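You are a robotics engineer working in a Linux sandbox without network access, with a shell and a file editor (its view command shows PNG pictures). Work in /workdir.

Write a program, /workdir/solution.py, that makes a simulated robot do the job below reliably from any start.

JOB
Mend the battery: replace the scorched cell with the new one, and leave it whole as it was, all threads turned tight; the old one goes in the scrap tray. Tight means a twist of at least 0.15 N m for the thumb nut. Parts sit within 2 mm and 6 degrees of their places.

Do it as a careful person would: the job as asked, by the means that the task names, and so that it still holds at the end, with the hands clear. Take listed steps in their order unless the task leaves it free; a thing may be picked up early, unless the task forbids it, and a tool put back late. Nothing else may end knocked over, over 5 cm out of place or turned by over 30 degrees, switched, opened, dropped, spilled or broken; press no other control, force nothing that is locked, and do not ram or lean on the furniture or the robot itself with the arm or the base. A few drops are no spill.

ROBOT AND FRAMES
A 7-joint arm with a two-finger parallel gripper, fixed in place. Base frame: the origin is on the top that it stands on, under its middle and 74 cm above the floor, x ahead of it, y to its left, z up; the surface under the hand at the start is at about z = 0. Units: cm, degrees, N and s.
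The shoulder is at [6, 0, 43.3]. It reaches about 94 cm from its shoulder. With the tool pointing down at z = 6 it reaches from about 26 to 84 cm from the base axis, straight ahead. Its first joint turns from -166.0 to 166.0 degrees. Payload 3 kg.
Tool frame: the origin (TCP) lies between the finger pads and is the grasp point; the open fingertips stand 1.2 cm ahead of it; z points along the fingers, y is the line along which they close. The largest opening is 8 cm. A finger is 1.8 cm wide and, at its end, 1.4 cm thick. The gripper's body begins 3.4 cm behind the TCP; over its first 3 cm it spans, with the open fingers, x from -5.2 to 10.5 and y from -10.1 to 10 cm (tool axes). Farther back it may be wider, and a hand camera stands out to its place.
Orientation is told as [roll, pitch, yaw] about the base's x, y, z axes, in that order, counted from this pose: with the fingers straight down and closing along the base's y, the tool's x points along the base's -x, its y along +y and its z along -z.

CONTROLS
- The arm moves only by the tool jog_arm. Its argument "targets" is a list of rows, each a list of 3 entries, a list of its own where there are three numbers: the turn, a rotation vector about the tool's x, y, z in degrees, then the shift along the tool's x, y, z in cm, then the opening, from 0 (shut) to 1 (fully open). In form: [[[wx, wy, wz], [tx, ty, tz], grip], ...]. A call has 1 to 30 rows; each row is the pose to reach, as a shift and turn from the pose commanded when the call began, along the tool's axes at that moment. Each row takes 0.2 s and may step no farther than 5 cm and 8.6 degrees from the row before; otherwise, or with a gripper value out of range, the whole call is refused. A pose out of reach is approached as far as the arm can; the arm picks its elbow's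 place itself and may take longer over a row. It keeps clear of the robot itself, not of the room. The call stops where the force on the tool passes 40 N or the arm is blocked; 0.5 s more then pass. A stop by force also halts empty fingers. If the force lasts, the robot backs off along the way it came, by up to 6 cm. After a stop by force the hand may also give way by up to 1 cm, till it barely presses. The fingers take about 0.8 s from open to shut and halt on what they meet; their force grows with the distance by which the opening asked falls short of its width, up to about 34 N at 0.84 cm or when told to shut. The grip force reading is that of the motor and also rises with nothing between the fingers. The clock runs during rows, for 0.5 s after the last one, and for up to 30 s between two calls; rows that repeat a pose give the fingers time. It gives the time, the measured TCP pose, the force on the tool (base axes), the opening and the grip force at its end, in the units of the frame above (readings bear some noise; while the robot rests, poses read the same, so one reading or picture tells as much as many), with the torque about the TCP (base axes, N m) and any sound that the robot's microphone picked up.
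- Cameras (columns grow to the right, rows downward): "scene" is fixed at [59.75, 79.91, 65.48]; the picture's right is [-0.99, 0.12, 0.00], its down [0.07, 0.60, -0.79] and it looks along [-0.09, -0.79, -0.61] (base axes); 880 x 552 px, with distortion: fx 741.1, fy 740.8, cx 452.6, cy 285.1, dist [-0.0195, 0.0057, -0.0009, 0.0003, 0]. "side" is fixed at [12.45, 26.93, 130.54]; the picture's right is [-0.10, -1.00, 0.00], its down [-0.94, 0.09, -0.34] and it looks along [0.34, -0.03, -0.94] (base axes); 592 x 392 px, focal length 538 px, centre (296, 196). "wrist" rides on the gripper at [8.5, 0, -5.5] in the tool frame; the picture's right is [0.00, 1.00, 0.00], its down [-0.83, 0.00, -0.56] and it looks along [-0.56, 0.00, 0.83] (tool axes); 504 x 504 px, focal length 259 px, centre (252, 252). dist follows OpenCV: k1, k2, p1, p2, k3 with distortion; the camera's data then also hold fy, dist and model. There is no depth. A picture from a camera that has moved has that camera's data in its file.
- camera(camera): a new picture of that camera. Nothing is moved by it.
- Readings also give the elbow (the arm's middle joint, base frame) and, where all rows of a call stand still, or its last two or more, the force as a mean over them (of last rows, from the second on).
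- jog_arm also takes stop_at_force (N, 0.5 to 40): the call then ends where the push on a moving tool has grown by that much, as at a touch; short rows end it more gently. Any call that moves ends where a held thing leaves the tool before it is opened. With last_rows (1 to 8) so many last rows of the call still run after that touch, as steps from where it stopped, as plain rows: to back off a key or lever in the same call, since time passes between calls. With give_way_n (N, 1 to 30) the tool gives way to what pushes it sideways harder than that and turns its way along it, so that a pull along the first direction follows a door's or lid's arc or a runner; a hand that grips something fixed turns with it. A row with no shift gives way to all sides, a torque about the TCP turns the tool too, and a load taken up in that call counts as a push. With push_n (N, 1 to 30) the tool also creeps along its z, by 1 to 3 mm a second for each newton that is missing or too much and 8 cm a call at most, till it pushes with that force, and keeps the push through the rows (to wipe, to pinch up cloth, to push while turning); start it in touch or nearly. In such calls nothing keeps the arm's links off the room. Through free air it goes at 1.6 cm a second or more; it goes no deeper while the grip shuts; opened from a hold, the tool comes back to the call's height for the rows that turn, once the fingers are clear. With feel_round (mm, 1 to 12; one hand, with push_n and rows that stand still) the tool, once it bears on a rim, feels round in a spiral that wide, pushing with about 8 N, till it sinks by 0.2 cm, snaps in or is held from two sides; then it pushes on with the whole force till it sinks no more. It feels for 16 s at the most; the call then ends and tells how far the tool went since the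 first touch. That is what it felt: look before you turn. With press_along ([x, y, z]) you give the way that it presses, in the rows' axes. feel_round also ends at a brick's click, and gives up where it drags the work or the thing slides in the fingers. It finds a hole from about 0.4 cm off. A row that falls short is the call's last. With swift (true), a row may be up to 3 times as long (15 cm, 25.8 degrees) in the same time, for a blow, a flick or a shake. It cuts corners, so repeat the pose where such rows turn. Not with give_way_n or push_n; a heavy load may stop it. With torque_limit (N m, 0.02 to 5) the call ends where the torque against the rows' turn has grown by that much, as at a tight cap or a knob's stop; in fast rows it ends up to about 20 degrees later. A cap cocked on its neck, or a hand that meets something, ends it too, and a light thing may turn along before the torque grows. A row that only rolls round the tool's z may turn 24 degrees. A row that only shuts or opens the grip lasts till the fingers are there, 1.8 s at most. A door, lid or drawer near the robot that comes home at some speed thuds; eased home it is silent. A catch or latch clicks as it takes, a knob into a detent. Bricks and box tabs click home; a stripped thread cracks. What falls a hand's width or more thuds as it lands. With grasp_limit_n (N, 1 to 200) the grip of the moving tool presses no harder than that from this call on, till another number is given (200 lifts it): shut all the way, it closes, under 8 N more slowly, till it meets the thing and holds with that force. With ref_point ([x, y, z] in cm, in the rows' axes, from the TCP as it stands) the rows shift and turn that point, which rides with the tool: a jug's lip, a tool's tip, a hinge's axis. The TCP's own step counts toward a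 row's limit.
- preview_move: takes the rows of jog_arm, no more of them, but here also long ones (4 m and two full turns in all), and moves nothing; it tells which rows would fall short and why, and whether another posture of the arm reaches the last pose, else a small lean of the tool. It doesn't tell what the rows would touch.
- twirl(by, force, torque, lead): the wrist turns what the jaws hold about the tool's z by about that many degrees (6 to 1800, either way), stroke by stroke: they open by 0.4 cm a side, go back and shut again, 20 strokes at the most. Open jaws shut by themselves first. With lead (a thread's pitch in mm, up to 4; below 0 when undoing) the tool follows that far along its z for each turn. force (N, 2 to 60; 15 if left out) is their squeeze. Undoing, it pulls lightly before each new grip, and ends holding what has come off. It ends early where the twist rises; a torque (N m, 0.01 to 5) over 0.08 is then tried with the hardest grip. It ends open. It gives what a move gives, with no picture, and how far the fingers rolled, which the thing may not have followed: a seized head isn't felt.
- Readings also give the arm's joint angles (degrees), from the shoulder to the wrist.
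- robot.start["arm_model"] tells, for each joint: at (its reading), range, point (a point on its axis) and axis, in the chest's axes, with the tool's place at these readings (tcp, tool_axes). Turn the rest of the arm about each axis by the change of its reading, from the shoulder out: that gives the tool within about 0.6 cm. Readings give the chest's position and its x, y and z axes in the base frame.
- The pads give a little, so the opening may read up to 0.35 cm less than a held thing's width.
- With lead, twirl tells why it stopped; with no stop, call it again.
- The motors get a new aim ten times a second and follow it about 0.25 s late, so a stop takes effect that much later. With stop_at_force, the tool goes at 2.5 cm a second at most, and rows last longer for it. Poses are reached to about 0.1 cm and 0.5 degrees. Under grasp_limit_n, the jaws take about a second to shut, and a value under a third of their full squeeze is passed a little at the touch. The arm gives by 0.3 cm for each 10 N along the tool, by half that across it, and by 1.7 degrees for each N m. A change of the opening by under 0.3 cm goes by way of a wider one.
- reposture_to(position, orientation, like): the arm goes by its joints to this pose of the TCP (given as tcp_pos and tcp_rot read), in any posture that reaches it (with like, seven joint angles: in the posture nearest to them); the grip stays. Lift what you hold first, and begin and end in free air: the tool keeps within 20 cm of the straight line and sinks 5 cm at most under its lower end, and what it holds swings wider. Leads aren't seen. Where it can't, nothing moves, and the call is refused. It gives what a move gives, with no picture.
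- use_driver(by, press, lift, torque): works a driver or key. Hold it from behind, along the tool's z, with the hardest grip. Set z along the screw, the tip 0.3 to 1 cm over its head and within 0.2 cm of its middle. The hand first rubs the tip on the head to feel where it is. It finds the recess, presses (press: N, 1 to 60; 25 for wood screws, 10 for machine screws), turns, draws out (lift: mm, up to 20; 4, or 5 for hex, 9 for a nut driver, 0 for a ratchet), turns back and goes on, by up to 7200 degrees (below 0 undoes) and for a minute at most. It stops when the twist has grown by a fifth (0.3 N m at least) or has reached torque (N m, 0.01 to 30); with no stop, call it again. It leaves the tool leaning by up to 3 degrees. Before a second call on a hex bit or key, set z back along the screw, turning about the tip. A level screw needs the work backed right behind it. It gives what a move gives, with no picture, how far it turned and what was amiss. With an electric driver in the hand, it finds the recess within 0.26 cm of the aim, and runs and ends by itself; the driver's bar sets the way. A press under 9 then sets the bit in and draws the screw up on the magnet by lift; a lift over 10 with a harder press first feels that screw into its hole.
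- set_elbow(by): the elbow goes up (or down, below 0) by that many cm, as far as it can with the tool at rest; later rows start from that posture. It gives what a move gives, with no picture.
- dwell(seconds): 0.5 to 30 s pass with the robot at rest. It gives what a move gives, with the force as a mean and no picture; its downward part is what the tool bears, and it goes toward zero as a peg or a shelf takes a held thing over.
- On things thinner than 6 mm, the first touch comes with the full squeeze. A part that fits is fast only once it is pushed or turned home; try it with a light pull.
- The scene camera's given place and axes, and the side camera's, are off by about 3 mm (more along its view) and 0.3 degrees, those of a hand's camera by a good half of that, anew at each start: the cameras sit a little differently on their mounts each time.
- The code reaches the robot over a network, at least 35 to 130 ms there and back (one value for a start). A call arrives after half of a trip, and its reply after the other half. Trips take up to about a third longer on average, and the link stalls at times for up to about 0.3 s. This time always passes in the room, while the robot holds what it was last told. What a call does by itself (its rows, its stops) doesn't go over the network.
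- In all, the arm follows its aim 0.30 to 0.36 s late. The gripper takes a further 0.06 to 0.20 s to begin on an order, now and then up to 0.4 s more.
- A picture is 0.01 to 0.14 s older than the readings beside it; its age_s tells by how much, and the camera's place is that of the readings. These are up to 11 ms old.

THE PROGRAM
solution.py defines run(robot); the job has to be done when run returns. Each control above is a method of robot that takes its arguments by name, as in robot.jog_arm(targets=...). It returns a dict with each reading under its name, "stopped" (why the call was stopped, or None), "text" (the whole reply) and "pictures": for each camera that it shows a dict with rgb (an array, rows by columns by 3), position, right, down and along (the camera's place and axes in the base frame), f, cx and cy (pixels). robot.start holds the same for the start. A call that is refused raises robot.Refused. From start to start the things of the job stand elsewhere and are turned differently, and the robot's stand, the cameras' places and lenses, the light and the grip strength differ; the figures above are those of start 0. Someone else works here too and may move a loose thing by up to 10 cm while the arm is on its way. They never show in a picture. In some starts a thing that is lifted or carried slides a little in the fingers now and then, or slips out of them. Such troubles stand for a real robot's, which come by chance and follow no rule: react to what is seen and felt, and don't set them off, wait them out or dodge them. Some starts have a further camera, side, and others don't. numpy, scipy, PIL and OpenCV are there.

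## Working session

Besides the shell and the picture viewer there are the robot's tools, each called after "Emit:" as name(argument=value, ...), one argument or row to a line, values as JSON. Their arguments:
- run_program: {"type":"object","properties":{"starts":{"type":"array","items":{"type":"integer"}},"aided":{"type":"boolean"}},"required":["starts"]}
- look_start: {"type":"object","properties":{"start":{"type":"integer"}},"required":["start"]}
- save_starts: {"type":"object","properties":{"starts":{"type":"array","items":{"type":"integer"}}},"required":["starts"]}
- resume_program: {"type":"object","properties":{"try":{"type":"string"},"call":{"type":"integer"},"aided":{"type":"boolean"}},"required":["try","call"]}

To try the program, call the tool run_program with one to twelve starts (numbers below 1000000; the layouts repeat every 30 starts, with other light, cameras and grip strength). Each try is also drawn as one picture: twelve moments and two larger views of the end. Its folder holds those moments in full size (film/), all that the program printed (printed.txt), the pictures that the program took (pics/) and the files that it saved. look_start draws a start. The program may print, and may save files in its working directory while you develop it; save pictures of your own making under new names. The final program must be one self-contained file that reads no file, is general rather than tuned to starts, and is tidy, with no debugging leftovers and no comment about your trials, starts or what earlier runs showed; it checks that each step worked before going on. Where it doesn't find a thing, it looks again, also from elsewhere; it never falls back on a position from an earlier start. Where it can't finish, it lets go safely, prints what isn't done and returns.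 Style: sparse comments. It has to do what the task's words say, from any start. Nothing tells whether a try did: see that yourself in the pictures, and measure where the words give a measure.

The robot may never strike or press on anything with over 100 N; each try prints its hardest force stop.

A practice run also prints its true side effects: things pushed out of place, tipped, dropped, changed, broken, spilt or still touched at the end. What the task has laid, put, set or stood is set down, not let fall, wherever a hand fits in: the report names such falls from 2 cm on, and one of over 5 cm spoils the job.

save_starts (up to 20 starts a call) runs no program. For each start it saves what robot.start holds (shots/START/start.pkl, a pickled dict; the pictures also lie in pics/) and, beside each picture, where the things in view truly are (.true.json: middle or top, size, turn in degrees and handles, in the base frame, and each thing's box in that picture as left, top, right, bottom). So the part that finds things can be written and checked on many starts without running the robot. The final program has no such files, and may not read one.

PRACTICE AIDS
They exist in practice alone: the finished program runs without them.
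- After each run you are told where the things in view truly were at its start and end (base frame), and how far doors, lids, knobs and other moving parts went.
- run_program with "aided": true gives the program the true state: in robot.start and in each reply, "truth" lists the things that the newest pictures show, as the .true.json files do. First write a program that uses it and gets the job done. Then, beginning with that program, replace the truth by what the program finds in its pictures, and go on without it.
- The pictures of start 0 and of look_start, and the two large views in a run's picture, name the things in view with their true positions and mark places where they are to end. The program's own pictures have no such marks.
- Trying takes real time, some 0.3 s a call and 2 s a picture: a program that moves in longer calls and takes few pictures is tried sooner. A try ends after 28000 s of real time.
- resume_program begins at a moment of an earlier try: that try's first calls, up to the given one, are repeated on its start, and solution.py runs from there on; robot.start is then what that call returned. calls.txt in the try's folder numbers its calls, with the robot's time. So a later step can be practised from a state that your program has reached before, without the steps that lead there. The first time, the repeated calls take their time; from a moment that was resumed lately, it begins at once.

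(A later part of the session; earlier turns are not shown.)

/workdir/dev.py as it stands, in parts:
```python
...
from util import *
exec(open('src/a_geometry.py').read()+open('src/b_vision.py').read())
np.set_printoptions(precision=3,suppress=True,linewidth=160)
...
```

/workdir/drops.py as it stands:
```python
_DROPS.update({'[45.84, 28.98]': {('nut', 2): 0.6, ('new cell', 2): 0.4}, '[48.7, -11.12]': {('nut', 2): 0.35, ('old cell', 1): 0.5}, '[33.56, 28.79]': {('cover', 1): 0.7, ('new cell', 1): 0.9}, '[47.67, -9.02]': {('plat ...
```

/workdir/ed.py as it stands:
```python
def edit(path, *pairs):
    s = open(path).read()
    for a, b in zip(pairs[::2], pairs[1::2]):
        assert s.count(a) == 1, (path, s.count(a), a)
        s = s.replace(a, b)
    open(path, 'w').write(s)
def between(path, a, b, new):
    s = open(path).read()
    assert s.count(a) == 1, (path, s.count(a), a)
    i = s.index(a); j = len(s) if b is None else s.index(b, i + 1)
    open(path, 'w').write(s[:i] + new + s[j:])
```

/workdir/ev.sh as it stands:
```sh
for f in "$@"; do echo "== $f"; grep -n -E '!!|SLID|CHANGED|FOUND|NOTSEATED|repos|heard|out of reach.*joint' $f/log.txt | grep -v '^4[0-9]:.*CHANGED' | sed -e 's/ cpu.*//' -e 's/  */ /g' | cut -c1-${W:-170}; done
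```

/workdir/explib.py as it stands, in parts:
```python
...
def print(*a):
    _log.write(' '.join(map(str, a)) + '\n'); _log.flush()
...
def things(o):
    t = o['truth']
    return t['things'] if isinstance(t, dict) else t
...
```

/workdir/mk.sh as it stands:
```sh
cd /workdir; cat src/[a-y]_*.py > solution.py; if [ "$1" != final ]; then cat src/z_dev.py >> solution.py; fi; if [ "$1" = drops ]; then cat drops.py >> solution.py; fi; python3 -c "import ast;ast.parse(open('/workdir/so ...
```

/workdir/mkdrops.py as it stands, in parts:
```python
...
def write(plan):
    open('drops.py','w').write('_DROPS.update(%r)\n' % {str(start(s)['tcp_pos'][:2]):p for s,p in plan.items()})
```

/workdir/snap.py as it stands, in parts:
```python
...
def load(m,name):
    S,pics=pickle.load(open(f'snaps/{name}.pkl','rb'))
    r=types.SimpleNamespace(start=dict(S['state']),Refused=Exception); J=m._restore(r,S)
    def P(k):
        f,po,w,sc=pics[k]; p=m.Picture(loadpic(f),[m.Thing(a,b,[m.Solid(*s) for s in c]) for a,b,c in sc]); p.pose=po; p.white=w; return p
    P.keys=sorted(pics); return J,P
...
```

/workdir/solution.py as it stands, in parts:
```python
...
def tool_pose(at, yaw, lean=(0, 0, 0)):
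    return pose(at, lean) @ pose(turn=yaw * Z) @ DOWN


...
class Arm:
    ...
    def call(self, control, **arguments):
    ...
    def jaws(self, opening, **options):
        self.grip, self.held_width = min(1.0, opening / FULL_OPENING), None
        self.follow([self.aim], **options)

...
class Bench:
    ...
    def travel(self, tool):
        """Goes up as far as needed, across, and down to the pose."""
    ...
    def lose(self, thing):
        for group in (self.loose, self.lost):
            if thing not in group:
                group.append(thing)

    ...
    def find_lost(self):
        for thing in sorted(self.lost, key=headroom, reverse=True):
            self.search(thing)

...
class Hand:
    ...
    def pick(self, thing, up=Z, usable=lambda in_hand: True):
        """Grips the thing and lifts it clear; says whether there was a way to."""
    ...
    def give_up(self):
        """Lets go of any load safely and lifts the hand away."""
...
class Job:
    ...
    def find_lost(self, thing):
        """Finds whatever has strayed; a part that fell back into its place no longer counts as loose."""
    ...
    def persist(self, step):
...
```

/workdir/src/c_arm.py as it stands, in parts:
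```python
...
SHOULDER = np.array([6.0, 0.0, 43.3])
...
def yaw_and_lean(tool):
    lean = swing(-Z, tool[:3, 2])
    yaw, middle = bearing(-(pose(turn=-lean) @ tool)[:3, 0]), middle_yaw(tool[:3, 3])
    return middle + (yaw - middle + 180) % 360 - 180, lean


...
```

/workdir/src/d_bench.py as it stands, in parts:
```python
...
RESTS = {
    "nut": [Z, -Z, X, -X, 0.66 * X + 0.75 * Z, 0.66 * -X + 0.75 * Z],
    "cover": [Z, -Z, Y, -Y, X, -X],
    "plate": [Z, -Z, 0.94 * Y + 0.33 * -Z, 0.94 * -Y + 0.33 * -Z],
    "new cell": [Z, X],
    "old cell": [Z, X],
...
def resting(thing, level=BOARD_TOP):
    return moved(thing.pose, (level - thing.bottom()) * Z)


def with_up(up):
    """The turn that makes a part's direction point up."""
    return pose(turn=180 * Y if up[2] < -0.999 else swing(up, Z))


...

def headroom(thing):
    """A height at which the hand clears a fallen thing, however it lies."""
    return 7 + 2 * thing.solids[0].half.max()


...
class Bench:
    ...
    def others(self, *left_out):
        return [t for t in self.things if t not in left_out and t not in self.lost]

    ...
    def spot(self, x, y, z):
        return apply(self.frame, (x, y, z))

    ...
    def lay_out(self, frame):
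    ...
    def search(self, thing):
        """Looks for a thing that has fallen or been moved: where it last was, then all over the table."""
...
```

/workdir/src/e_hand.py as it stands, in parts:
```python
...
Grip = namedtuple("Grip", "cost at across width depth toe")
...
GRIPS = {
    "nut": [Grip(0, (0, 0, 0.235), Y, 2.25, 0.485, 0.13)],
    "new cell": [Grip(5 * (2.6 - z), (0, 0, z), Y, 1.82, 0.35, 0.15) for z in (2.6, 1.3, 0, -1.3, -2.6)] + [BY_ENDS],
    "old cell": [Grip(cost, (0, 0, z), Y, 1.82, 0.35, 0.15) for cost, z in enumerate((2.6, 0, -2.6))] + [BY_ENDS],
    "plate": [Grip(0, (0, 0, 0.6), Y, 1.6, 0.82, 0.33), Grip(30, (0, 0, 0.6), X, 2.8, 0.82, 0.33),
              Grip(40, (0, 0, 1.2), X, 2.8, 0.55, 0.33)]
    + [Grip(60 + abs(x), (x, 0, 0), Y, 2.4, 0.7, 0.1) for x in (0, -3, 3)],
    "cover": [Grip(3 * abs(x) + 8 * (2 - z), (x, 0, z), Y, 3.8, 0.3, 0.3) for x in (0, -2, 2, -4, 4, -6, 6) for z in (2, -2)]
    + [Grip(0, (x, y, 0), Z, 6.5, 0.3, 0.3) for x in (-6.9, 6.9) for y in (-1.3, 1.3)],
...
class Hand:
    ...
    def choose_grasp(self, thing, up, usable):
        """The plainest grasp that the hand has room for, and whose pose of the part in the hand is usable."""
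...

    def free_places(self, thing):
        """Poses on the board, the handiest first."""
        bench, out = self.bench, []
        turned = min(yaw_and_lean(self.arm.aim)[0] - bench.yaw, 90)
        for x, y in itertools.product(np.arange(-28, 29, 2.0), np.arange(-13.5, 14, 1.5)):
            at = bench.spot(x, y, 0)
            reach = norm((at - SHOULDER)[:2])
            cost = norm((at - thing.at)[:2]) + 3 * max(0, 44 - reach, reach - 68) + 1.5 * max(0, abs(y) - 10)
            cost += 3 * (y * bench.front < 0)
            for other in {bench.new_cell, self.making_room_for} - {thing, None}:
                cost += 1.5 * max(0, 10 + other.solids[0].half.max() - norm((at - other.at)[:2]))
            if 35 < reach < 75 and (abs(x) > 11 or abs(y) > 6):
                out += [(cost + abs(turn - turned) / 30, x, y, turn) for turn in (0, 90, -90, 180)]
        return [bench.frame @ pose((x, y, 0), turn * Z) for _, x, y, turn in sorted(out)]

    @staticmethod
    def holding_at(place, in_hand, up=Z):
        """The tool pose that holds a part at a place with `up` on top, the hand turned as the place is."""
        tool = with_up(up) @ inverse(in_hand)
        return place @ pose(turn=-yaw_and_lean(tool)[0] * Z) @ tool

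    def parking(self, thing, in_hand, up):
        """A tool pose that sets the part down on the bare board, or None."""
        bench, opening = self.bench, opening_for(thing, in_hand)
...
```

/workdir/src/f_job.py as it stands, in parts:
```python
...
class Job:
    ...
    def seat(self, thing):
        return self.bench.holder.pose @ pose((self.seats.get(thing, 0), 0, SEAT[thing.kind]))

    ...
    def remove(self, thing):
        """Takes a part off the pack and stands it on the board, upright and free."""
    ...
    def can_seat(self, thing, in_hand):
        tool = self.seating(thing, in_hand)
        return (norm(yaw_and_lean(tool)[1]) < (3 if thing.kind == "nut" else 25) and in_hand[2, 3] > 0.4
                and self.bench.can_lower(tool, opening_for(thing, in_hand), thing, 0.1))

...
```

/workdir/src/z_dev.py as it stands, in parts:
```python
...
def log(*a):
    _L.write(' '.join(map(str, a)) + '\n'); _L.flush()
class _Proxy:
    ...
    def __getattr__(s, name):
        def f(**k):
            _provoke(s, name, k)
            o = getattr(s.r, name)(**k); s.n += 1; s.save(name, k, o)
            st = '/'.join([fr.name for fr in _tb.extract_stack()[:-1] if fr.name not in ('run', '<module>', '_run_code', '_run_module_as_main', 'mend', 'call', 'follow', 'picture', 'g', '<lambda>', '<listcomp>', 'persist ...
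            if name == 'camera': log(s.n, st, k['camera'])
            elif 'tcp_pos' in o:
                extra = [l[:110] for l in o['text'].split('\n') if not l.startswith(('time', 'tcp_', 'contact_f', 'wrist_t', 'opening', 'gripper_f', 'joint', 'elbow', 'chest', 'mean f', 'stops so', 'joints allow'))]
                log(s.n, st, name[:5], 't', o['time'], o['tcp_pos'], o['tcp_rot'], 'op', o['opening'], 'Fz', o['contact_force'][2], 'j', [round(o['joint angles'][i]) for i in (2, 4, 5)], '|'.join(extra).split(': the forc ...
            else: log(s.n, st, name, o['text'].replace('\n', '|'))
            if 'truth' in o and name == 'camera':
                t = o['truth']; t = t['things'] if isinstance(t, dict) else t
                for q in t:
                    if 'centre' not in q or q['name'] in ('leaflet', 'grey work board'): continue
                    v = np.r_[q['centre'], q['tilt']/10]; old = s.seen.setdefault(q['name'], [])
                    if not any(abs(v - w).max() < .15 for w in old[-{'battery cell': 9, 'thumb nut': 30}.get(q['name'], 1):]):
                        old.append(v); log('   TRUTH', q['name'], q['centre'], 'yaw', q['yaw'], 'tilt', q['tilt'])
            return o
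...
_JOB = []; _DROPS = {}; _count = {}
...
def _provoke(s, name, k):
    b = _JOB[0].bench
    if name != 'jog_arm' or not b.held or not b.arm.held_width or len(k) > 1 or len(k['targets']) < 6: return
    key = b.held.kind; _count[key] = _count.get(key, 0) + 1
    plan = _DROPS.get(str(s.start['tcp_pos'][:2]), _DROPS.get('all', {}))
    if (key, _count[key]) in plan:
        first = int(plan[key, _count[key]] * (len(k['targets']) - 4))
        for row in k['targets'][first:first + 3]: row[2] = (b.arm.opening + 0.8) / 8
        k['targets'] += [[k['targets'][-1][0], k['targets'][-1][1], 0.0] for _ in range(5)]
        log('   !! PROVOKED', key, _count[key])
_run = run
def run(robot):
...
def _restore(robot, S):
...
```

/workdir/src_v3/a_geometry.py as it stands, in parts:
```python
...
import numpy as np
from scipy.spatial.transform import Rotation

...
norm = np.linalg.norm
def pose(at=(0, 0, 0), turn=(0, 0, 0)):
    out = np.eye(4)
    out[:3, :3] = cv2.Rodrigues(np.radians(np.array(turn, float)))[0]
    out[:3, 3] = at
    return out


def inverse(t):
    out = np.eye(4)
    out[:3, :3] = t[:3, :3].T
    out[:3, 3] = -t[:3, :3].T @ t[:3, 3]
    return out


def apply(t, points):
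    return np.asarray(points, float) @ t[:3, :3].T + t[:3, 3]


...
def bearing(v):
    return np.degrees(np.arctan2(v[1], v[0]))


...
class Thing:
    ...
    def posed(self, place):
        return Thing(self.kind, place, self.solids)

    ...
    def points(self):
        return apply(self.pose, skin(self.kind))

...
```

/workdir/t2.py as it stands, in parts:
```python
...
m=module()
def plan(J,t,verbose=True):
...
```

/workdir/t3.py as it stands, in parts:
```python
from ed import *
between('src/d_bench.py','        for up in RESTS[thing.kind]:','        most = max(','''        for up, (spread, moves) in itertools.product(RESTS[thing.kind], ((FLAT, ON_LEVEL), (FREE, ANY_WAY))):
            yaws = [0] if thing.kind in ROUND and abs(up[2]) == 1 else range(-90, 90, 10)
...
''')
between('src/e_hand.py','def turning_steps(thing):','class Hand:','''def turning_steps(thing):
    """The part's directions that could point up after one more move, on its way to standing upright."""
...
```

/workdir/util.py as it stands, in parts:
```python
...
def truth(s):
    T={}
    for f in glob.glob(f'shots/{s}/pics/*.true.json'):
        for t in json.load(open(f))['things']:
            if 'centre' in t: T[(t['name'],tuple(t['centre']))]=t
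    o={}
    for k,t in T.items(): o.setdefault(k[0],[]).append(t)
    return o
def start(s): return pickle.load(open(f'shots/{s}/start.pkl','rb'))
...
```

```bash
cd /workdir && cat > t5.py <<'E'
from t2 import *
J,P=load(m,'s25'); b=J.bench; t=J.plate; b.lost=[b.cover]+b.nuts
for extra in (0,1):
  if extra: m.GRIPS['plate']+=[m.Grip(50,(0,y,.52),m.Z,1.3,.8,.15) for y in(-.4,.4)]
  for v,yaw in ((6,0),(6,180),(9,0),(9,180),(13,0),(13,180),(10,45),(10,225),(11,90),(11,270)):
    t.pose=m.resting(t.posed(b.frame@m.pose((0,v*b.front,0),yaw*m.Z)@m.with_up(m.RESTS['plate'][2]))); print(v,yaw,end=''); plan(J,t)
E
python3 t5.py | sed -e 's/np.float64//g' -e 's/array//g' -e 's/, width.*toe=[0-9.]*//' -e 's/\(\.[0-9][0-9]\)[0-9]*/\1/g' | cut -c1-170
```

```text
6 0   no plan
6 180   plan up [0.   0.77 0.64] turn 59 Grip(cost=40, at=(0, 0, 1.2), across=([1., 0., 0.])) lean ((-45.15), ([-13.71, -13.64,   0.  ])) cam up -0.33 park [46.8  23.99  
9 0   no plan
9 180   plan up [0.   0.91 0.42] turn 44 Grip(cost=40, at=(0, 0, 1.2), across=([1., 0., 0.])) lean ((134.84), ([-13.71, -13.64,   0.  ])) cam up 0.33 park [55.91 31.84  3
13 0   plan up [0.   0.91 0.42] turn 44 Grip(cost=40, at=(0, 0, 1.2), across=([1., 0., 0.])) lean ((-45.15), ([13.71, 13.64, -0.  ])) cam up 0.33 park [55.91 31.84  3.87]
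13 180   plan up [0.   0.91 0.42] turn 44 Grip(cost=40, at=(0, 0, 1.2), across=([1., 0., 0.])) lean ((134.84), ([-13.71, -13.64,   0.  ])) cam up 0.33 park [55.91 31.84  
10 45   no plan
10 225   plan up [0.   0.77 0.64] turn 59 Grip(cost=40, at=(0, 0, 1.2), across=([1., 0., 0.])) lean ((-0.15), ([ -0.05, -19.34,   0.  ])) cam up -0.33 park [46.8  23.99  
11 90   no plan
11 270   no plan
6 0   no plan
6 180   plan up [0.   0.77 0.64] turn 59 Grip(cost=40, at=(0, 0, 1.2), across=([1., 0., 0.])) lean ((-45.15), ([-13.71, -13.64,   0.  ])) cam up -0.33 park [46.8  23.99  
9 0   no plan
9 180   plan up [0.   0.91 0.42] turn 44 Grip(cost=40, at=(0, 0, 1.2), across=([1., 0., 0.])) lean ((134.84), ([-13.71, -13.64,   0.  ])) cam up 0.33 park [55.91 31.84  3
13 0   plan up [0.   0.91 0.42] turn 44 Grip(cost=40, at=(0, 0, 1.2), across=([1., 0., 0.])) lean ((-45.15), ([13.71, 13.64, -0.  ])) cam up 0.33 park [55.91 31.84  3.87]
13 180   plan up [0.   0.91 0.42] turn 44 Grip(cost=40, at=(0, 0, 1.2), across=([1., 0., 0.])) lean ((134.84), ([-13.71, -13.64,   0.  ])) cam up 0.33 park [55.91 31.84  
10 45   plan up [0.   0.91 0.42] turn 44 Grip(cost=50, at=(0, 0.4, 0.52), across=([0., 0., 1.])) lean ((93.29), ([-20.32,  18.59,   0.  ])) cam up 0.32 park [46.68 24.46 
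10 225   plan up [0.   0.77 0.64] turn 59 Grip(cost=40, at=(0, 0, 1.2), across=([1., 0., 0.])) lean ((-0.15), ([ -0.05, -19.34,   0.  ])) cam up -0.33 park [46.8  23.99  
11 90   plan up [0.   0.91 0.42] turn 44 Grip(cost=50, at=(0, 0.4, 0.52), across=([0., 0., 1.])) lean ((-45.15), ([-13.64,  13.71,   0.  ])) cam up -0.00 park [46.64 24.1
11 270   plan up [0.   0.91 0.42] turn 44 Grip(cost=50, at=(0, 0.4, 0.52), across=([0., 0., 1.])) lean ((-45.15), ([ 13.64, -13.71,   0.  ])) cam up -0.00 park [46.64 24.
```

```bash
cd /workdir && python3 - <<'E'
from ed import *
edit('src/e_hand.py','''              Grip(40, (0, 0, 1.2), X, 2.8, 0.55, 0.33)]
''','''              Grip(40, (0, 0, 1.2), X, 2.8, 0.55, 0.33)]
    + [Grip(50, (0, y, 0.52), Z, 1.3, 0.8, 0.15) for y in (-0.4, 0.4)]
''','''            cost += 3 * (y * bench.front < 0)
''','''            if y * bench.front < 0:
                cost += 4
            elif thing.kind != "plate" and abs(x) < size(thing) + 8.5:
                cost += 10  # the plate's place: the shortest way off the pack, and over nothing else
''','10 + other.solids[0].half.max() -','10 + size(other) -','abs(turn - turned) / 30','abs(turn - turned) * (1 + size(thing)) / 90')
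edit('src/d_bench.py','''def headroom(thing):''','''def size(thing):
    return thing.solids[0].half.max()


def headroom(thing):''','7 + 2 * thing.solids[0].half.max()','7 + 2 * size(thing)')
E
bash mk.sh; cat > t6.py <<'E'
from t2 import *
for s in range(int(sys.argv[1]),30,2):
    T=truth(s); J=m.Job(types.SimpleNamespace(start=start(s))); b=J.bench; h=J.hand
    if s==0: print(list(T))
    if 'pack cover' not in T: print(s,'no truth'); continue
    c=T['pack cover'][0]; b.lay_out(m.pose((*c['centre'][:2],0),45*m.Z))
    def th(kind,name):
        return [m.Thing(kind,m.pose(t['centre'],t['yaw']*m.Z)) for k in T if name in k for t in T[k]]
    tr=th('tray','tray'); nc=th('new cell','new cell')
    if not nc or not tr: print(s,'missing'); continue
    b.tray=tr[0]; b.new_cell=nc[0]; plate=m.Thing('plate',b.frame@m.pose(8.44*m.Z))
    b.things+=tr+nc+th('ring','ring')+[plate]+[m.Thing('cell',b.frame@m.pose((i*2.15,0,5.05))) for i in range(-2,3)]
    uv=lambda t:'(%3.0f %3.0f|%4.0f)'%(*(m.apply(m.inverse(b.frame),t.at)[:2]*(1,b.front)),m.bearing(t.pose[:3,0])-45)
    out='%2d tray %s new %s:'%(s,uv(b.tray),uv(b.new_cell))
    for t in b.nuts+[b.cover,plate]:
        g=h.choose_grasp(t,m.Z,lambda ih:True); J.arm.aim=g.tool
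        ih=m.inverse(g.tool)@t.pose; t.pose=h.parking(t,ih,m.Z)@ih; out+=' %s %s'%(t.kind[0],uv(t))
    for t in [b.new_cell,plate,b.cover]+b.nuts:
        if t is b.new_cell: b.things.remove(b.things[-3])
        J.seats=dict(zip(b.nuts,(-6.22,6.22)))
        g=h.choose_grasp(t,m.Z,lambda ih:J.can_seat(t,ih)); out+=' -' if g is None else ' %.0f'%g.cost; t.pose=J.seat(t)
    print(out,flush=True)
E
(python3 t6.py 0 > /tmp/a.txt & python3 t6.py 1 > /tmp/b.txt; wait); sort -n /tmp/a.txt /tmp/b.txt
```

```text
 0 tray (-22  -5|-180) new ( 11   1|-189): n ( -6  -9|  90) n (  2  -9|  90) c ( 16  11|   0) p ( -2  14|   0) 0 0 0 2 4
['new cell', 'pack cover', 'thumb nut', 'scrap tray', 'leaflet']
 1 tray (-21  -5|-180) new ( 14   9| -59): n ( -6  -9|  90) n ( 12  -6|   0) c ( 24   0|   0) p (  2  14|   0) 0 0 0 2 0
 2 tray (-21  -5|-180) new ( 19   2| -60): n (-12   6|   0) n ( 10   9| -90) c (  0  14|   0) p ( 12  -7|   0) 0 0 0 0 1
 3 tray ( -8   9|-187) new ( 15   7| -12): n (-12  -6|   0) n (  6  -9|  90) c (-22 -10|   0) p (  8  14|   0) 0 0 0 0 4
 4 tray (-16   1| -11) new ( -4   5|-110): n ( -6  -9|  90) n ( 12   6|   0) c ( 12  -7|   0) p ( 10  12|   0) 1 0 0 2 0
 5 tray (-22  -5|-180) new ( 26  -0| -56): n ( -6  -9|  90) n ( 12   6|   0) c ( 12  -7|   0) p ( 10  12|   0) 10 0 0 2 0
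 6 tray (-14  -4|  93) new (  7   6| -51): n (-12   9|   0) n (  4  -9|  90) c ( -2  14|   0) p ( 12  -6| -90) 2 5 0 0 4
7 missing
 8 tray (-21  -5|-180) new (-12  -3|-154): n (-10   9| -90) n ( 12   6|   0) c ( 16  12|   0) p ( 12  -7|   0) 0 0 0 1 0
 9 tray (-21  -5|-180) new ( 24  -2|-196): n (-12   6|   0) n ( 12   6|   0) c ( 12  -8|   0) p (-10  12|   0) 20 0 0 0 0
10 tray ( -6 -10|  15) new ( 21  -5|-151): n (-12   6|   0) n ( 10   9| -90) c (-10  12|   0) p (-18  -3|   0) 20 0 0 0 1
11 missing
12 tray ( -4 -10|  10) new ( 16   2|  47): n (-12   6|   0) n (  8  -9|  90) c (-10  12|   0) p (-18  -3|   0) 0 0 0 0 4
13 missing
14 missing
15 tray (-21  -5|-180) new (  9  -7|  90): n ( 12   8|   0) n ( 18   6|   0) c ( 20   0|   0) p (  4  14|   0) 1 0 0 0 0
16 missing
17 missing
18 tray (-22  -5|-180) new ( 18   8|  60): n (-12   6|   0) n (  6  -9|  90) c (-10  12|   0) p ( 12  -6| -90) 0 5 0 0 4
19 tray (-21  -5|-180) new ( -5   8| 131): n ( -6  -9|  90) n ( 12   6|   0) c ( 12  -7|   0) p ( 10  12|   0) 1 0 0 2 0
20 missing
21 tray (-21  -5|-180) new ( 22  -7|-189): n (-12   6|   0) n ( 12   6|   0) c ( 16  12|   0) p ( -2  14|   0) 10 0 0 0 0
22 tray (  3 -10|-171) new ( -9  10|  38): n (-16  -0|   0) n (  6   9| -90) c (-14  -8|   0) p (-20   7|   0) 0 0 0 0 4
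23 tray (-21  -5|-180) new (  7  -5|-174): n ( -6  -9|  90) n ( 12   7|   0) c ( 20   0|   0) p (  0  14|   0) 2 0 0 2 0
24 tray (-21  -5|-180) new ( 14   1|  84): n ( -6  -9|  90) n (  4  -9|  90) c ( 16  11|   0) p ( -2  14|   0) 0 0 0 2 4
25 tray (-21  -5|-180) new (  4 -11| 101): n ( 12   8|   0) n ( 18   6|   0) c ( 16  14|   0) p ( -2  14|   0) 1 0 0 0 0
26 tray (-21  -5|-180) new ( 14   1|-116): n (-12   6|   0) n ( -2  -9|  90) c (-16  12|   0) p (  6  13|   0) 11 0 0 0 3
27 missing
28 tray (-21  -5|-180) new (  5  -5| -22): n ( -8  -9|  90) n ( 12   6|   0) c ( 16  12|   0) p ( -2  14|   0) 2 0 0 2 0
29 tray ( -3 -10|  -6) new ( 18  -7|  87): n (-12   6|   0) n ( 12   6|   0) c ( 16  12|   0) p ( -2  14|   0) 0 0 0 0 0
```

```bash
cd /workdir && python3 - <<'E'
from ed import *
between('src/e_hand.py','    def free_places(self, thing):','    @staticmethod','''    def free_places(self, thing):
        """Poses on the board, the handiest first: near, in easy reach, and with little under the way there."""
        bench, out = self.bench, []
        turned = min(yaw_and_lean(self.arm.aim)[0] - bench.yaw, 90)
        clutter = cKDTree(np.vstack([t.points()[:, :2] for t in bench.others(thing)]))
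        spine = apply(thing.pose, np.outer(np.linspace(-1, 1, 5), thing.solids[0].half * X))
        for x, y in itertools.product(np.arange(-28, 29, 2.0), np.arange(-13.5, 14, 1.5)):
            at = bench.spot(x, y, 0)
            reach, way = norm((at - SHOULDER)[:2]), (at - thing.at)[:2]
            if not 35 < reach < 75 or abs(x) < 11 and abs(y) < 7:
                continue
            below = clutter.query(spine[:, :2] + np.linspace(0, 1, 12)[:, None, None] * way, distance_upper_bound=2)[0]
            cost = norm(way) * (1 + size(thing) / 3 * np.mean(below.min(1) < 2))
            cost += 3 * max(0, 44 - reach, reach - 68) + max(0, abs(y) - 10)
            # The nuts go behind the pack and the cover to one side, which leaves the front to the plate.
            in_front = y * bench.front > 0
            cost += 5 * (in_front == (thing.kind == "nut")) + 10 * (in_front and thing.kind != "plate" and abs(x) < 11)
            for other in {bench.new_cell, self.making_room_for} - {thing, None}:
                cost += 1.5 * max(0, 11 + size(other) - norm((at - other.at)[:2]))
            out += [(cost + abs(turn - turned) * (1 + size(thing)) / 90, x, y, turn) for turn in (0, 90, -90, 180)]
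        return [bench.frame @ pose((x, y, 0), turn * Z) for _, x, y, turn in sorted(out)]

''')
edit('src/a_geometry.py','from scipy.spatial.transform','from scipy.spatial import cKDTree\nfrom scipy.spatial.transform')
E
bash mk.sh; time (python3 t6.py 0 > /tmp/a.txt & python3 t6.py 1 > /tmp/b.txt; wait); sort -n /tmp/a.txt /tmp/b.txt | grep -v missing
```

```text
 0 tray (-22  -5|-180) new ( 11   1|-189): n ( -6  -9|  90) n (  2  -9|  90) c (  0  14|   0) p (-12   8|   0) 0 0 0 2 4
['new cell', 'pack cover', 'thumb nut', 'scrap tray', 'leaflet']
 1 tray (-21  -5|-180) new ( 14   9| -59): n ( -6  -9|  90) n ( 12  -6|   0) c (  2  14|   0) p ( 24   2|   0) 0 0 0 2 0
 2 tray (-21  -5|-180) new ( 19   2| -60): n ( -6  -9|  90) n (  6  -9|  90) c ( 12  14|   0) p ( -6  13|   0) 0 0 0 2 4
 3 tray ( -8   9|-187) new ( 15   7| -12): n (-12  -6|   0) n (  6  -9|  90) c ( 12  14|   0) p ( 12  -6|  90) 0 5 0 0 4
 4 tray (-16   1| -11) new ( -4   5|-110): n ( -8  -9|  90) n ( 12  -6|   0) c ( 12   9|   0) p (-10  12|   0) 1 0 0 2 0
 5 tray (-22  -5|-180) new ( 26  -0| -56): n ( -6  -9|  90) n ( 12  -6|   0) c ( 12  10|   0) p ( -8  14|   0) 10 0 0 2 0
 6 tray (-14  -4|  93) new (  7   6| -51): n ( -2  -9|  90) n (  6  -9|  90) c (-12  11|   0) p ( 14  13|   0) 2 0 0 3 4
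 8 tray (-21  -5|-180) new (-12  -3|-154): n (  0  -9|  90) n (  8  -9|  90) c ( 12  11|   0) p ( -8  14|   0) 0 0 0 4 4
 9 tray (-21  -5|-180) new ( 24  -2|-196): n ( -6  -9|  90) n (  6  -9|  90) c ( 12  10|   0) p ( -8  14|   0) 20 0 0 2 4
10 tray ( -6 -10|  15) new ( 21  -5|-151): n (-16   0|   0) n (  6  -9|  90) c (-12  11|   0) p ( 10  12|   0) 20 0 0 0 4
12 tray ( -4 -10|  10) new ( 16   2|  47): n (-16  -4|   0) n (  8  -9|  90) c (-12  10|   0) p ( 10  14|   0) 0 0 0 0 4
15 tray (-21  -5|-180) new (  9  -7|  90): n ( -6  -9|  90) n ( 12   8|   0) c (  2  14|   0) p ( 20   2|   0) 1 0 0 2 0
18 tray (-22  -5|-180) new ( 18   8|  60): n ( -6  -9|  90) n (  6  -9|  90) c (-12  11|   0) p ( 10  14|   0) 0 0 0 2 4
19 tray (-21  -5|-180) new ( -5   8| 131): n ( -6  -9|  90) n ( 12  -6|   0) c ( 12  11|   0) p ( 24   5|   0) 1 0 0 2 0
21 tray (-21  -5|-180) new ( 22  -7|-189): n ( -6  -9|  90) n (  6  -9|  90) c ( 12  11|   0) p ( -8  14|   0) 10 0 0 2 4
22 tray (  3 -10|-171) new ( -9  10|  38): n (-12  -6|   0) n (  6   9| -90) c (-20   2|   0) p ( 12   6| -90) 0 5 0 0 4
23 tray (-21  -5|-180) new (  7  -5|-174): n ( -8  -9|  90) n ( 12   9|   0) c (  0  14|   0) p ( 20   2|   0) 2 0 0 2 0
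24 tray (-21  -5|-180) new ( 14   1|  84): n ( -6  -9|  90) n (  4  -9|  90) c (  0  14|   0) p ( 22  14|   0) 0 0 0 2 4
25 tray (-21  -5|-180) new (  4 -11| 101): n (-12 -12| -90) n ( 12   6|   0) c (  0  14|   0) p (-12   8|   0) 1 0 0 3 0
26 tray (-21  -5|-180) new ( 14   1|-116): n ( -6  -9|  90) n (  2  -9|  90) c (-12  10|   0) p (  6  13|-180) 11 9 0 2 4
28 tray (-21  -5|-180) new (  5  -5| -22): n ( -8  -9|  90) n ( 12   8|   0) c (  0  14|   0) p (-12   8|   0) 2 0 0 2 0
29 tray ( -3 -10|  -6) new ( 18  -7|  87): n (-12  -6|   0) n ( 12   6|   0) c (  0  13|   0) p (-12   8|   0) 0 0 0 0 0
real	0m41.720s
user	1m15.590s
sys	0m0.384s
```

```bash
cd /workdir && sed -i 's/+ 10 \* (in_front and thing.kind != "plate"/+ 22 * (in_front and thing.kind != "plate"/' src/e_hand.py && bash mk.sh; (python3 t6.py 0 > /tmp/a.txt & python3 t6.py 1 > /tmp/b.txt; wait); sort -n /tmp/a.txt /tmp/b.txt | grep -v missing | cut -c1-15,22-35,43-
```

```text
 0 tray (-22  -) new ( 11   1 n ( -6  -9|  90) n (  2  -9|  90) c ( 12  14|   0) p ( -6  13|   0) 0 0 0 2 4
['new cell', 'pver', 'thumb ncrap tray', 'leaflet']
 1 tray (-21  -) new ( 14   9 n ( -6  -9|  90) n ( 12  -6|   0) c (  2  14|   0) p ( 24   2|   0) 0 0 0 2 0
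 2 tray (-21  -) new ( 19   2 n ( -6  -9|  90) n (  6  -9|  90) c ( 12  14|   0) p ( -6  13|   0) 0 0 0 2 4
 3 tray ( -8   ) new ( 15   7 n (-12  -6|   0) n (  6  -9|  90) c ( 12  14|   0) p ( 12  -6|  90) 0 5 0 0 4
 4 tray (-16   ) new ( -4   5 n ( -8  -9|  90) n ( 12  -6|   0) c ( 12   9|   0) p (-10  12|   0) 1 0 0 2 0
 5 tray (-22  -) new ( 26  -0 n ( -6  -9|  90) n ( 12  -6|   0) c ( 12  10|   0) p ( -8  14|   0) 10 0 0 2 0
 6 tray (-14  -) new (  7   6 n ( -2  -9|  90) n (  6  -9|  90) c (-12  11|   0) p ( 14  13|   0) 2 0 0 3 4
 8 tray (-21  -) new (-12  -3 n (  0  -9|  90) n (  8  -9|  90) c ( 12  11|   0) p ( -8  14|   0) 0 0 0 4 4
 9 tray (-21  -) new ( 24  -2 n ( -6  -9|  90) n (  6  -9|  90) c ( 12  10|   0) p ( -8  14|   0) 20 0 0 2 4
10 tray ( -6 -1) new ( 21  -5 n (-16   0|   0) n (  6  -9|  90) c (-12  11|   0) p ( 10  12|   0) 20 0 0 0 4
12 tray ( -4 -1) new ( 16   2 n (-16  -4|   0) n (  8  -9|  90) c (-12  10|   0) p ( 10  14|   0) 0 0 0 0 4
15 tray (-21  -) new (  9  -7 n ( -6  -9|  90) n ( 12   8|   0) c (  2  14|   0) p ( 20   2|   0) 1 0 0 2 0
18 tray (-22  -) new ( 18   8 n ( -6  -9|  90) n (  6  -9|  90) c (-12  11|   0) p ( 10  14|   0) 0 0 0 2 4
19 tray (-21  -) new ( -5   8 n ( -6  -9|  90) n ( 12  -6|   0) c ( 12  11|   0) p ( 24   5|   0) 1 0 0 2 0
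21 tray (-21  -) new ( 22  -7 n ( -6  -9|  90) n (  6  -9|  90) c ( 12  11|   0) p ( -8  14|   0) 10 0 0 2 4
22 tray (  3 -1) new ( -9  10 n (-12  -6|   0) n (-16  -3|   0) c ( 12  10|   0) p (-18   3|   0) 0 0 0 0 0
23 tray (-21  -) new (  7  -5 n ( -8  -9|  90) n ( 12   9|   0) c (  0  14|   0) p ( 20   2|   0) 2 0 0 2 0
24 tray (-21  -) new ( 14   1 n ( -6  -9|  90) n (  4  -9|  90) c ( 12  14|   0) p ( -6  13|   0) 0 0 0 2 4
25 tray (-21  -) new (  4 -11 n (-12 -12| -90) n ( 12   6|   0) c (  0  14|   0) p (-12   8|   0) 1 0 0 3 0
26 tray (-21  -) new ( 14   1 n ( -6  -9|  90) n (  2  -9|  90) c (-12  10|   0) p (  6  13|-180) 11 9 0 2 4
28 tray (-21  -) new (  5  -5 n ( -8  -9|  90) n ( 12   8|   0) c (  0  14|   0) p (-12   8|   0) 2 0 0 2 0
29 tray ( -3 -1) new ( 18  -7 n (-12  -6|   0) n ( 12   6|   0) c (-12   8|   0) p (  6  14|   0) 0 0 0 0 0
```

```bash
cd /workdir && python3 - <<'E'
from ed import *
edit('src/z_dev.py','''            _provoke(s, name, k)
            o = getattr(s.r, name)(**k); s.n += 1; s.save''','''            pv = _provoke(s, name, k)
            o = getattr(s.r, name)(**k); s.n += 1
            if pv: o['stopped'] = 'the held thing left the tool'
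            s.save''','''    b = _JOB[0].bench
''','''    b = _JOB[-1].bench
''')
between('src/z_dev.py',"        for row in k['targets'][first:first + 3]","_run = run","""        w, t, _ = k['targets'][first]
        k['targets'] = k['targets'][:first] + [[w, t, (b.arm.opening + 0.6) / 8] for _ in range(4)]
        log('   !! PROVOKED', key, _count[key]); return True
""")
E
cat > mkres.py <<'E'
import sys,pickle,subprocess,json,numpy as np
subprocess.run(['bash','mk.sh'])
S=pickle.load(open(f'snaps/{sys.argv[1]}.pkl','rb'))[0]; S.pop('state')
open('solution.py','a').write('_S = _json.loads(%r)\n'%json.dumps(S,default=lambda v:np.asarray(v).tolist())+'''
def toss(J, t, x, y, z, lean, yaw=0):
    b, h, a = J.bench, J.hand, J.arm
    log('!! TOSS', t.kind); b.find_lost()
    if not h.pick(t, t.pose[2, :3]): log('!! no pick for toss'); return
    b.travel(tool_pose(b.spot(x, y * b.front, z), b.yaw + yaw, lean)); t.pose = a.tool @ b.in_hand
    b.held = None; a.jaws(a.opening + 1); b.lose(t); a.call('dwell', seconds=2)
def attempt(J, f):
    try: J.persist(f)
    except Failure: J.hand.give_up()
def run(robot):
    J = _restore(_Proxy(robot), _S); b = J.bench
'''+''.join('    '+l+'\n' for l in sys.stdin.read().split('\n')))
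E
python3 mkres.py s28 <<'E'
n = b.nuts[1]
attempt(J, lambda: J.remove(n))
for x, y, lean in ((12, 8, (0, -62, 0)), (-8, 9, (0, -50, 0)), (10, -7, (0, -58, 0)), (-6, 6, (0, -40, 0))):
    attempt(J, lambda: toss(J, n, x, y, 9, apply(pose(turn=bearing(b.spot(x, y * b.front, 0)) * Z), lean), -20))
    attempt(J, lambda: J.remove(n))
E
```

```text
(no output)
```

Emit:
resume_program(
  try="018_start28",
  call=137,
  aided=true,
)

```text
start 28: the program ran to its end; ended at 5827 s after 3267 calls; force stops 0; side effects: none; picture: runs/019_start28/film.png
truly, at the start (base frame, cm): new cell middle [63.1, 14.6, 4.7], turned 23.0 degrees; pack cover middle [56.2, 14.5, 7.0], turned -135.0 degrees; thumb nut middle [60.6, 18.9, 11.0], turned -135.0 degrees; thumb nut middle [51.8, 10.1, 11.0], turned -135.0 degrees; pack scrap top [44.5, -4.2, 1.8], turned -135.0 degrees; scrap tray middle [44.5, -4.2, 2.7], turned -135.0 degrees; leaflet middle [76.0, -5.3, 13.3], turned -135.0 degrees
truly, at the end (base frame, cm): new cell middle [63.1, 14.7, 4.7], turned 23.0 degrees; pack cover middle [56.8, 13.9, 7.3], turned -135.0 degrees; thumb nut middle [45.8, 14.3, 2.5], turned -79.0 degrees; thumb nut middle [49.1, 14.9, 2.1], turned 26.0 degrees; pack scrap top [44.5, -4.2, 1.8], turned -135.0 degrees; cell holder middle [56.7, 14.0, 6.5], turned -135.0 degrees; grey work board middle [56.2, 14.5, 1.4], turned -135.0 degrees; scrap tray middle [44.5, -4.2, 2.7], turned -135.0 degrees; leaflet middle [76.0, -5.3, 13.3], turned -135.0 degrees
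```

```bash
cd /workdir; W=130 bash ev.sh runs/019_start28 | head -60; grep -n 'TRUTH.*\(cover\|holder\)' runs/019_start28/log.txt
```

```text
== runs/019_start28
38:20 attempt/remove/tidy/<genexpr>/shift/park/set_down/travel/move jog_a t 588.0 [63.45, 34.04, 12.94] [-2.3, -31.7, 46.9] op 0.0
39: !! Setback it slipped out of the fingers
70: # search FOUND nut [65.18 32.7 2.11] yaw 167.5 up [-0. 0. -1.]
166: # search FOUND nut [63.05 35.32 2.55] yaw -127.3 up [0.61 0.8 0. ]
256: # search FOUND nut [63.53 34.35 2.11] yaw 12.5 up [0. 0. 1.]
257:!! TOSS nut
279:144 attempt/toss/travel/move jog_a t 781.0 [59.49, 29.48, 12.99] [-2.2, -54.9, 28.2] op 2.15 Fz 0.2 j [-66, 164, 42] out of re
280: !! Setback the arm did not get to its place
338:!! TOSS nut
356:177 attempt/toss/travel/move jog_a t 827.0 [59.23, 28.71, 12.77] [-2.7, -52.4, 28.6] op 0.0 Fz -0.4 j [-64, 161, 40] out of re
357: !! Setback it slipped out of the fingers
360:!! TOSS nut
392: # search FOUND nut [63.99 30.99 2.11] yaw -162.5 up [-0. -0. -1.]
413:215 attempt/toss/travel/move jog_a t 893.2 [59.55, 28.97, 13.23] [-2.4, -54.4, 28.4] op 2.16 Fz -0.4 j [-67, 163, 43] out of r
414: !! Setback the arm did not get to its place
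472:!! TOSS nut
499: # search FOUND nut [61.11 32.05 2.11] yaw -162.5 up [ 0. -0. -1.]
520:265 attempt/toss/travel/move jog_a t 970.0 [59.21, 28.99, 13.17] [-2.6, -54.7, 28.5] op 2.16 Fz -0.9 j [-66, 164, 42] out of r
521: !! Setback the arm did not get to its place
579:!! TOSS nut
606: # search FOUND nut [58.68 31.89 2.11] yaw -177.5 up [ 0. 0. -1.]
625:313 attempt/toss/travel/move jog_a t 1044.3 [59.15, 29.15, 13.19] [-2.0, -54.6, 27.7] op 2.18 Fz -0.2 j [-66, 164, 42] out of 
626: !! Setback the arm did not get to its place
680:!! TOSS nut
707: # search FOUND nut [58.67 31.84 2.11] yaw -167.5 up [ 0. 0. -1.]
727:362 attempt/toss/travel/move jog_a t 1119.8 [59.06, 29.16, 13.36] [-2.3, -54.5, 28.3] op 2.13 Fz 0.2 j [-66, 163, 43] out of r
728: !! Setback the arm did not get to its place
783:!! TOSS nut
810: # search FOUND nut [58.64 31.77 2.11] yaw -166.2 up [ 0. -0. -1.]
831:411 attempt/toss/travel/move jog_a t 1195.4 [59.12, 29.08, 13.12] [-2.1, -54.7, 28.2] op 2.16 Fz 0.2 j [-66, 164, 43] out of r
832: !! Setback the arm did not get to its place
889:!! TOSS nut
917: # search FOUND nut [58.59 31.77 2.11] yaw -176.2 up [ 0. 0. -1.]
938:461 attempt/toss/travel/move jog_a t 1271.3 [59.16, 29.15, 13.09] [-2.4, -54.4, 28.5] op 2.16 Fz -0.7 j [-66, 164, 43] out of 
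939: !! Setback the arm did not get to its place
994:!! TOSS nut
1021: # search FOUND nut [58.62 31.74 2.11] yaw -170.0 up [ 0. 0. -1.]
1039:508 attempt/toss/travel/move jog_a t 1343.6 [58.97, 29.14, 13.07] [-2.0, -54.4, 28.3] op 2.18 Fz -0.6 j [-66, 164, 43] out of
1040: !! Setback the arm did not get to its place
1095:!! TOSS nut
1126: # search FOUND nut [58.6 31.82 2.11] yaw -145.0 up [ 0. 0. -1.]
1146:561 attempt/toss/travel/move jog_a t 1422.8 [59.16, 29.09, 13.32] [-1.8, -54.6, 28.0] op 2.16 Fz 0.0 j [-66, 164, 43] out of 
1147: !! Setback the arm did not get to its place
1202:!! TOSS nut
1233: # search FOUND nut [58.75 31.62 2.11] yaw 177.5 up [ 0. -0. -1.]
1251:612 attempt/toss/travel/move jog_a t 1500.6 [59.31, 29.06, 13.22] [-2.5, -54.5, 28.4] op 2.17 Fz 0.0 j [-66, 163, 43] out of 
1252: !! Setback the arm did not get to its place
1306:!! TOSS nut
1333: # search FOUND nut [58.57 31.82 2.11] yaw -163.7 up [ 0. 0. -1.]
1353:661 attempt/toss/travel/move jog_a t 1577.0 [59.05, 29.1, 13.23] [-1.9, -54.6, 27.7] op 2.17 Fz 0.4 j [-66, 164, 43] out of r
1354: !! Setback the arm did not get to its place
1355: !! Failure the arm did not get to its place
1436: # search FOUND nut [58.71 31.74 2.11] yaw -175.0 up [-0. 0. -1.]
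1532: # search FOUND nut [60.26 32.81 2.11] yaw 18.8 up [0. 0. 1.]
1533:!! TOSS nut
1553:757 attempt/toss/travel/move jog_a t 1726.8 [46.37, 16.95, 10.35] [-8.0, -43.6, 30.5] op 2.14 Fz 0.4 j [56, -164, 48] out of 
1554: !! Setback the arm did not get to its place
1589: !! Setback it slipped out of the fingers
1593:!! TOSS nut
5:   TRUTH pack cover [56.2, 14.5, 7.0] yaw -135.0 tilt 0
8:   TRUTH cell holder [56.2, 14.5, 6.3] yaw -135.0 tilt 0
3311:   TRUTH pack cover [56.8, 13.9, 7.3] yaw -135.0 tilt 9
3313:   TRUTH cell holder [56.7, 14.0, 6.5] yaw -135.0 tilt 9
```

```bash
cd /workdir && sed -n '3285,3314p' runs/019_start28/log.txt | grep -v 'refine' | cut -c1-250 | sed 's/attempt.//'; python3 - <<'E'
import re
L=open('runs/019_start28/log.txt').read().split('\n')
last=None; out=[]
for i,l in enumerate(L):
    mm=re.search(r'TRUTH thumb nut \[(.*)\] yaw .* tilt (\d+)',l)
    if mm: last=(mm.group(1).split(',')[2].strip(),mm.group(2))
    if 'let_go/jaws' in l:
        f=next((x for x in L[i:i+60] if 'FOUND' in x),'')
        out.append(('T' if 'tidy' in l else 'r')+f"{i}:z{last[0]} t{last[1]}->{f.split('up')[-1].split(']')[0].split()[-1] if f else '-'}")
print(' '.join(o for o in out if o[0]=='T')); print(' '.join(o.split(':')[1] for o in out if o[0]=='r'))
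print([ (i,L[i-1].split()[1][-32:]) for i,l in enumerate(L) if 'slipped' in l])
import collections; print(collections.Counter(l.strip() for l in L if '!!' in l))
E
```

```text
1569 toss/pick/reach_for/move jog_a t 2885.4 [71.19, 16.67, 6.45] [-0.1, -0.3, 44.6] op 3.52 Fz 0.5 j [1, -1, 33] 
1570 toss/pick/reach_for/look wrist
1571 toss/pick/reach_for/move jog_a t 2887.3 [71.11, 16.79, 5.64] [-0.1, -0.3, 44.7] op 3.52 Fz 0.5 j [1, -1, 32] 
1572 toss/pick/reach_for/<genexpr>/creep jog_a t 2889.2 [71.05, 16.78, 2.95] [-0.1, -0.3, 44.7] op 3.52 Fz 0.1 j [1, -1, 31] 
1573 toss/pick/reach_for/settle/move jog_a t 2890.8 [71.06, 16.77, 2.86] [-0.1, -0.3, 44.6] op 3.52 Fz -0.7 j [1, -1, 31] 
1574 toss/pick/reach_for/settle jog_a t 2891.9 [71.15, 16.77, 2.76] [-0.1, -0.3, 44.6] op 3.52 Fz 0.3 j [1, -1, 31] 
1575 toss/pick/reach_for/settle jog_a t 2893.1 [71.07, 16.76, 2.78] [-0.1, -0.3, 44.7] op 3.52 Fz 0.4 j [1, -1, 31] 
1576 toss/pick/reach_for/settle jog_a t 2894.2 [71.02, 16.67, 2.87] [-0.1, -0.3, 44.6] op 3.52 Fz -0.1 j [1, -1, 31] 
1577 toss/pick/jaws jog_a t 2895.6 [71.02, 16.68, 2.86] [0.3, -0.1, 45.1] op 2.13 Fz 0.1 j [1, -1, 31] 
1578 toss/pick/take/look wrist
   # take nut [71.02 16.68  2.11] yaw -6.2 up [ 0. -0.  1.] in hand [0.   0.   0.75] [-0.   0.1  0. ] cpu 0.1
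1579 toss/pick/lift/<genexpr>/creep jog_a t 2897.3 [70.97, 16.6, 4.36] [0.3, -0.1, 45.1] op 2.13 Fz 0.0 j [1, -1, 32] 
1580 toss/travel/move jog_a t 2899.8 [71.03, 16.47, 14.19] [0.3, 0.0, 45.1] op 2.13 Fz 0.2 j [2, -1, 38] 
1581 toss/travel/move jog_a t 2904.8 [47.61, 14.51, 14.16] [-6.9, -39.6, 27.5] op 2.13 Fz 0.4 j [-63, 152, 41] 
1582 toss/travel/move jog_a t 2906.7 [47.62, 14.44, 9.1] [-6.9, -39.6, 27.5] op 2.13 Fz 1.2 j [-56, 160, 43] 
1583 toss/jaws jog_a t 2907.9 [47.62, 14.44, 9.09] [-6.8, -39.6, 27.5] op 3.14 Fz -0.2 j [-56, 160, 43] 
1584 toss dwell t 2910.5 [47.62, 14.44, 9.09] [-6.8, -39.6, 27.5] op 3.14 Fz -0.2 j [-56, 160, 43] 
1585 remove/find_lost/find_lost/search/jaws jog_a t 2911.8 [47.63, 14.58, 9.11] [-6.9, -39.7, 27.8] op 7.94 Fz 1.9 j [-56, 160, 43] 
1586 remove/find_lost/find_lost/search/look_at/travel/move jog_a t 2914.2 [47.76, 14.55, 28.07] [-6.8, -39.6, 27.5] op 8.02 Fz -0.7 j [-89, 124, 32] 
1587 remove/find_lost/find_lost/search/look_at/travel/move jog_a t 2917.2 [39.97, 6.16, 28.04] [0.0, 0.0, 44.9] op 8.02 Fz -0.2 j [-108, 58, 57] 
1588 remove/find_lost/find_lost/search/look_at/travel/raise_elbow set_e t 2919.0 [39.97, 6.15, 28.04] [0.0, 0.1, 44.9] op 8.02 Fz 0.4 j [-142, 24, 37] out of reach, approached as far as the arm can: row 1
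1589 remove/find_lost/find_lost/search/look_at/travel/move jog_a t 2920.6 [39.77, 6.56, 28.0] [0.0, 0.0, 44.9] op 8.02 Fz 0.3 j [-137, 28, 38] 
1590 remove/find_lost/find_lost/search/look_at/travel/raise_elbow set_e t 2921.8 [39.76, 6.56, 27.98] [0.0, 0.0, 44.8] op 8.02 Fz 0.5 j [-147, 21, 36] out of reach, approached as far as the arm can: row 1
1591 remove/find_lost/find_lost/search/look_at/look wrist
   TRUTH pack cover [56.8, 13.9, 7.3] yaw -135.0 tilt 9
   TRUTH thumb nut [45.8, 14.3, 2.5] yaw -79.0 tilt 90
   TRUTH cell holder [56.7, 14.0, 6.5] yaw -135.0 tilt 9
1592 remove/find_lost/find_lost/search/look_on/look scene
T130:z3.7 t106->0. T226:z2.4 t52->1. T1501:z3.7 t106->1.
z2.1 t0->-1. z2.1 t180->-1. z2.1 t180->-1. z2.1 t180->-1. z14.4 t125->-1. z4.5 t180->-1. z4.5 t180->-1. z12.5 t180->-1. z12.5 t180->-1. z12.5 t180->-1. z12.3 t180->-1. z4.5 t0->- z2.1 t0->- z13.7 t43->- z2.1 t0->- z2.1 t0->- z2.1 t0->- z2.1 t0->- z12.4 t0->- z12.4 t0->- z2.1 t0->- z4.5 t0->- z2.1 t0->- z4.6 t0->- z4.4 t0->- z12.4 t0->- z4.7 t0->- z15.3 t57->- z4.5 t1->- z4.5 t0->1.
[(38, '/shift/park/set_down/travel/move'), (356, 'attempt/toss/travel/move'), (1588, 'ecover/park/set_down/travel/move'), (1643, 'attempt/toss/travel/move'), (2649, 'ecover/park/set_down/travel/move'), (3247, 'attempt/toss/travel/move')]
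Counter({'!! TOSS nut': 36, '!! Setback the arm did not get to its place': 32, '!! Setback things do not stay where they were': 12, '!! Setback it slipped out of the fingers': 6, '!! Failure the arm did not get to its place': 3, '!! Failure things do not stay where they were': 1})
```

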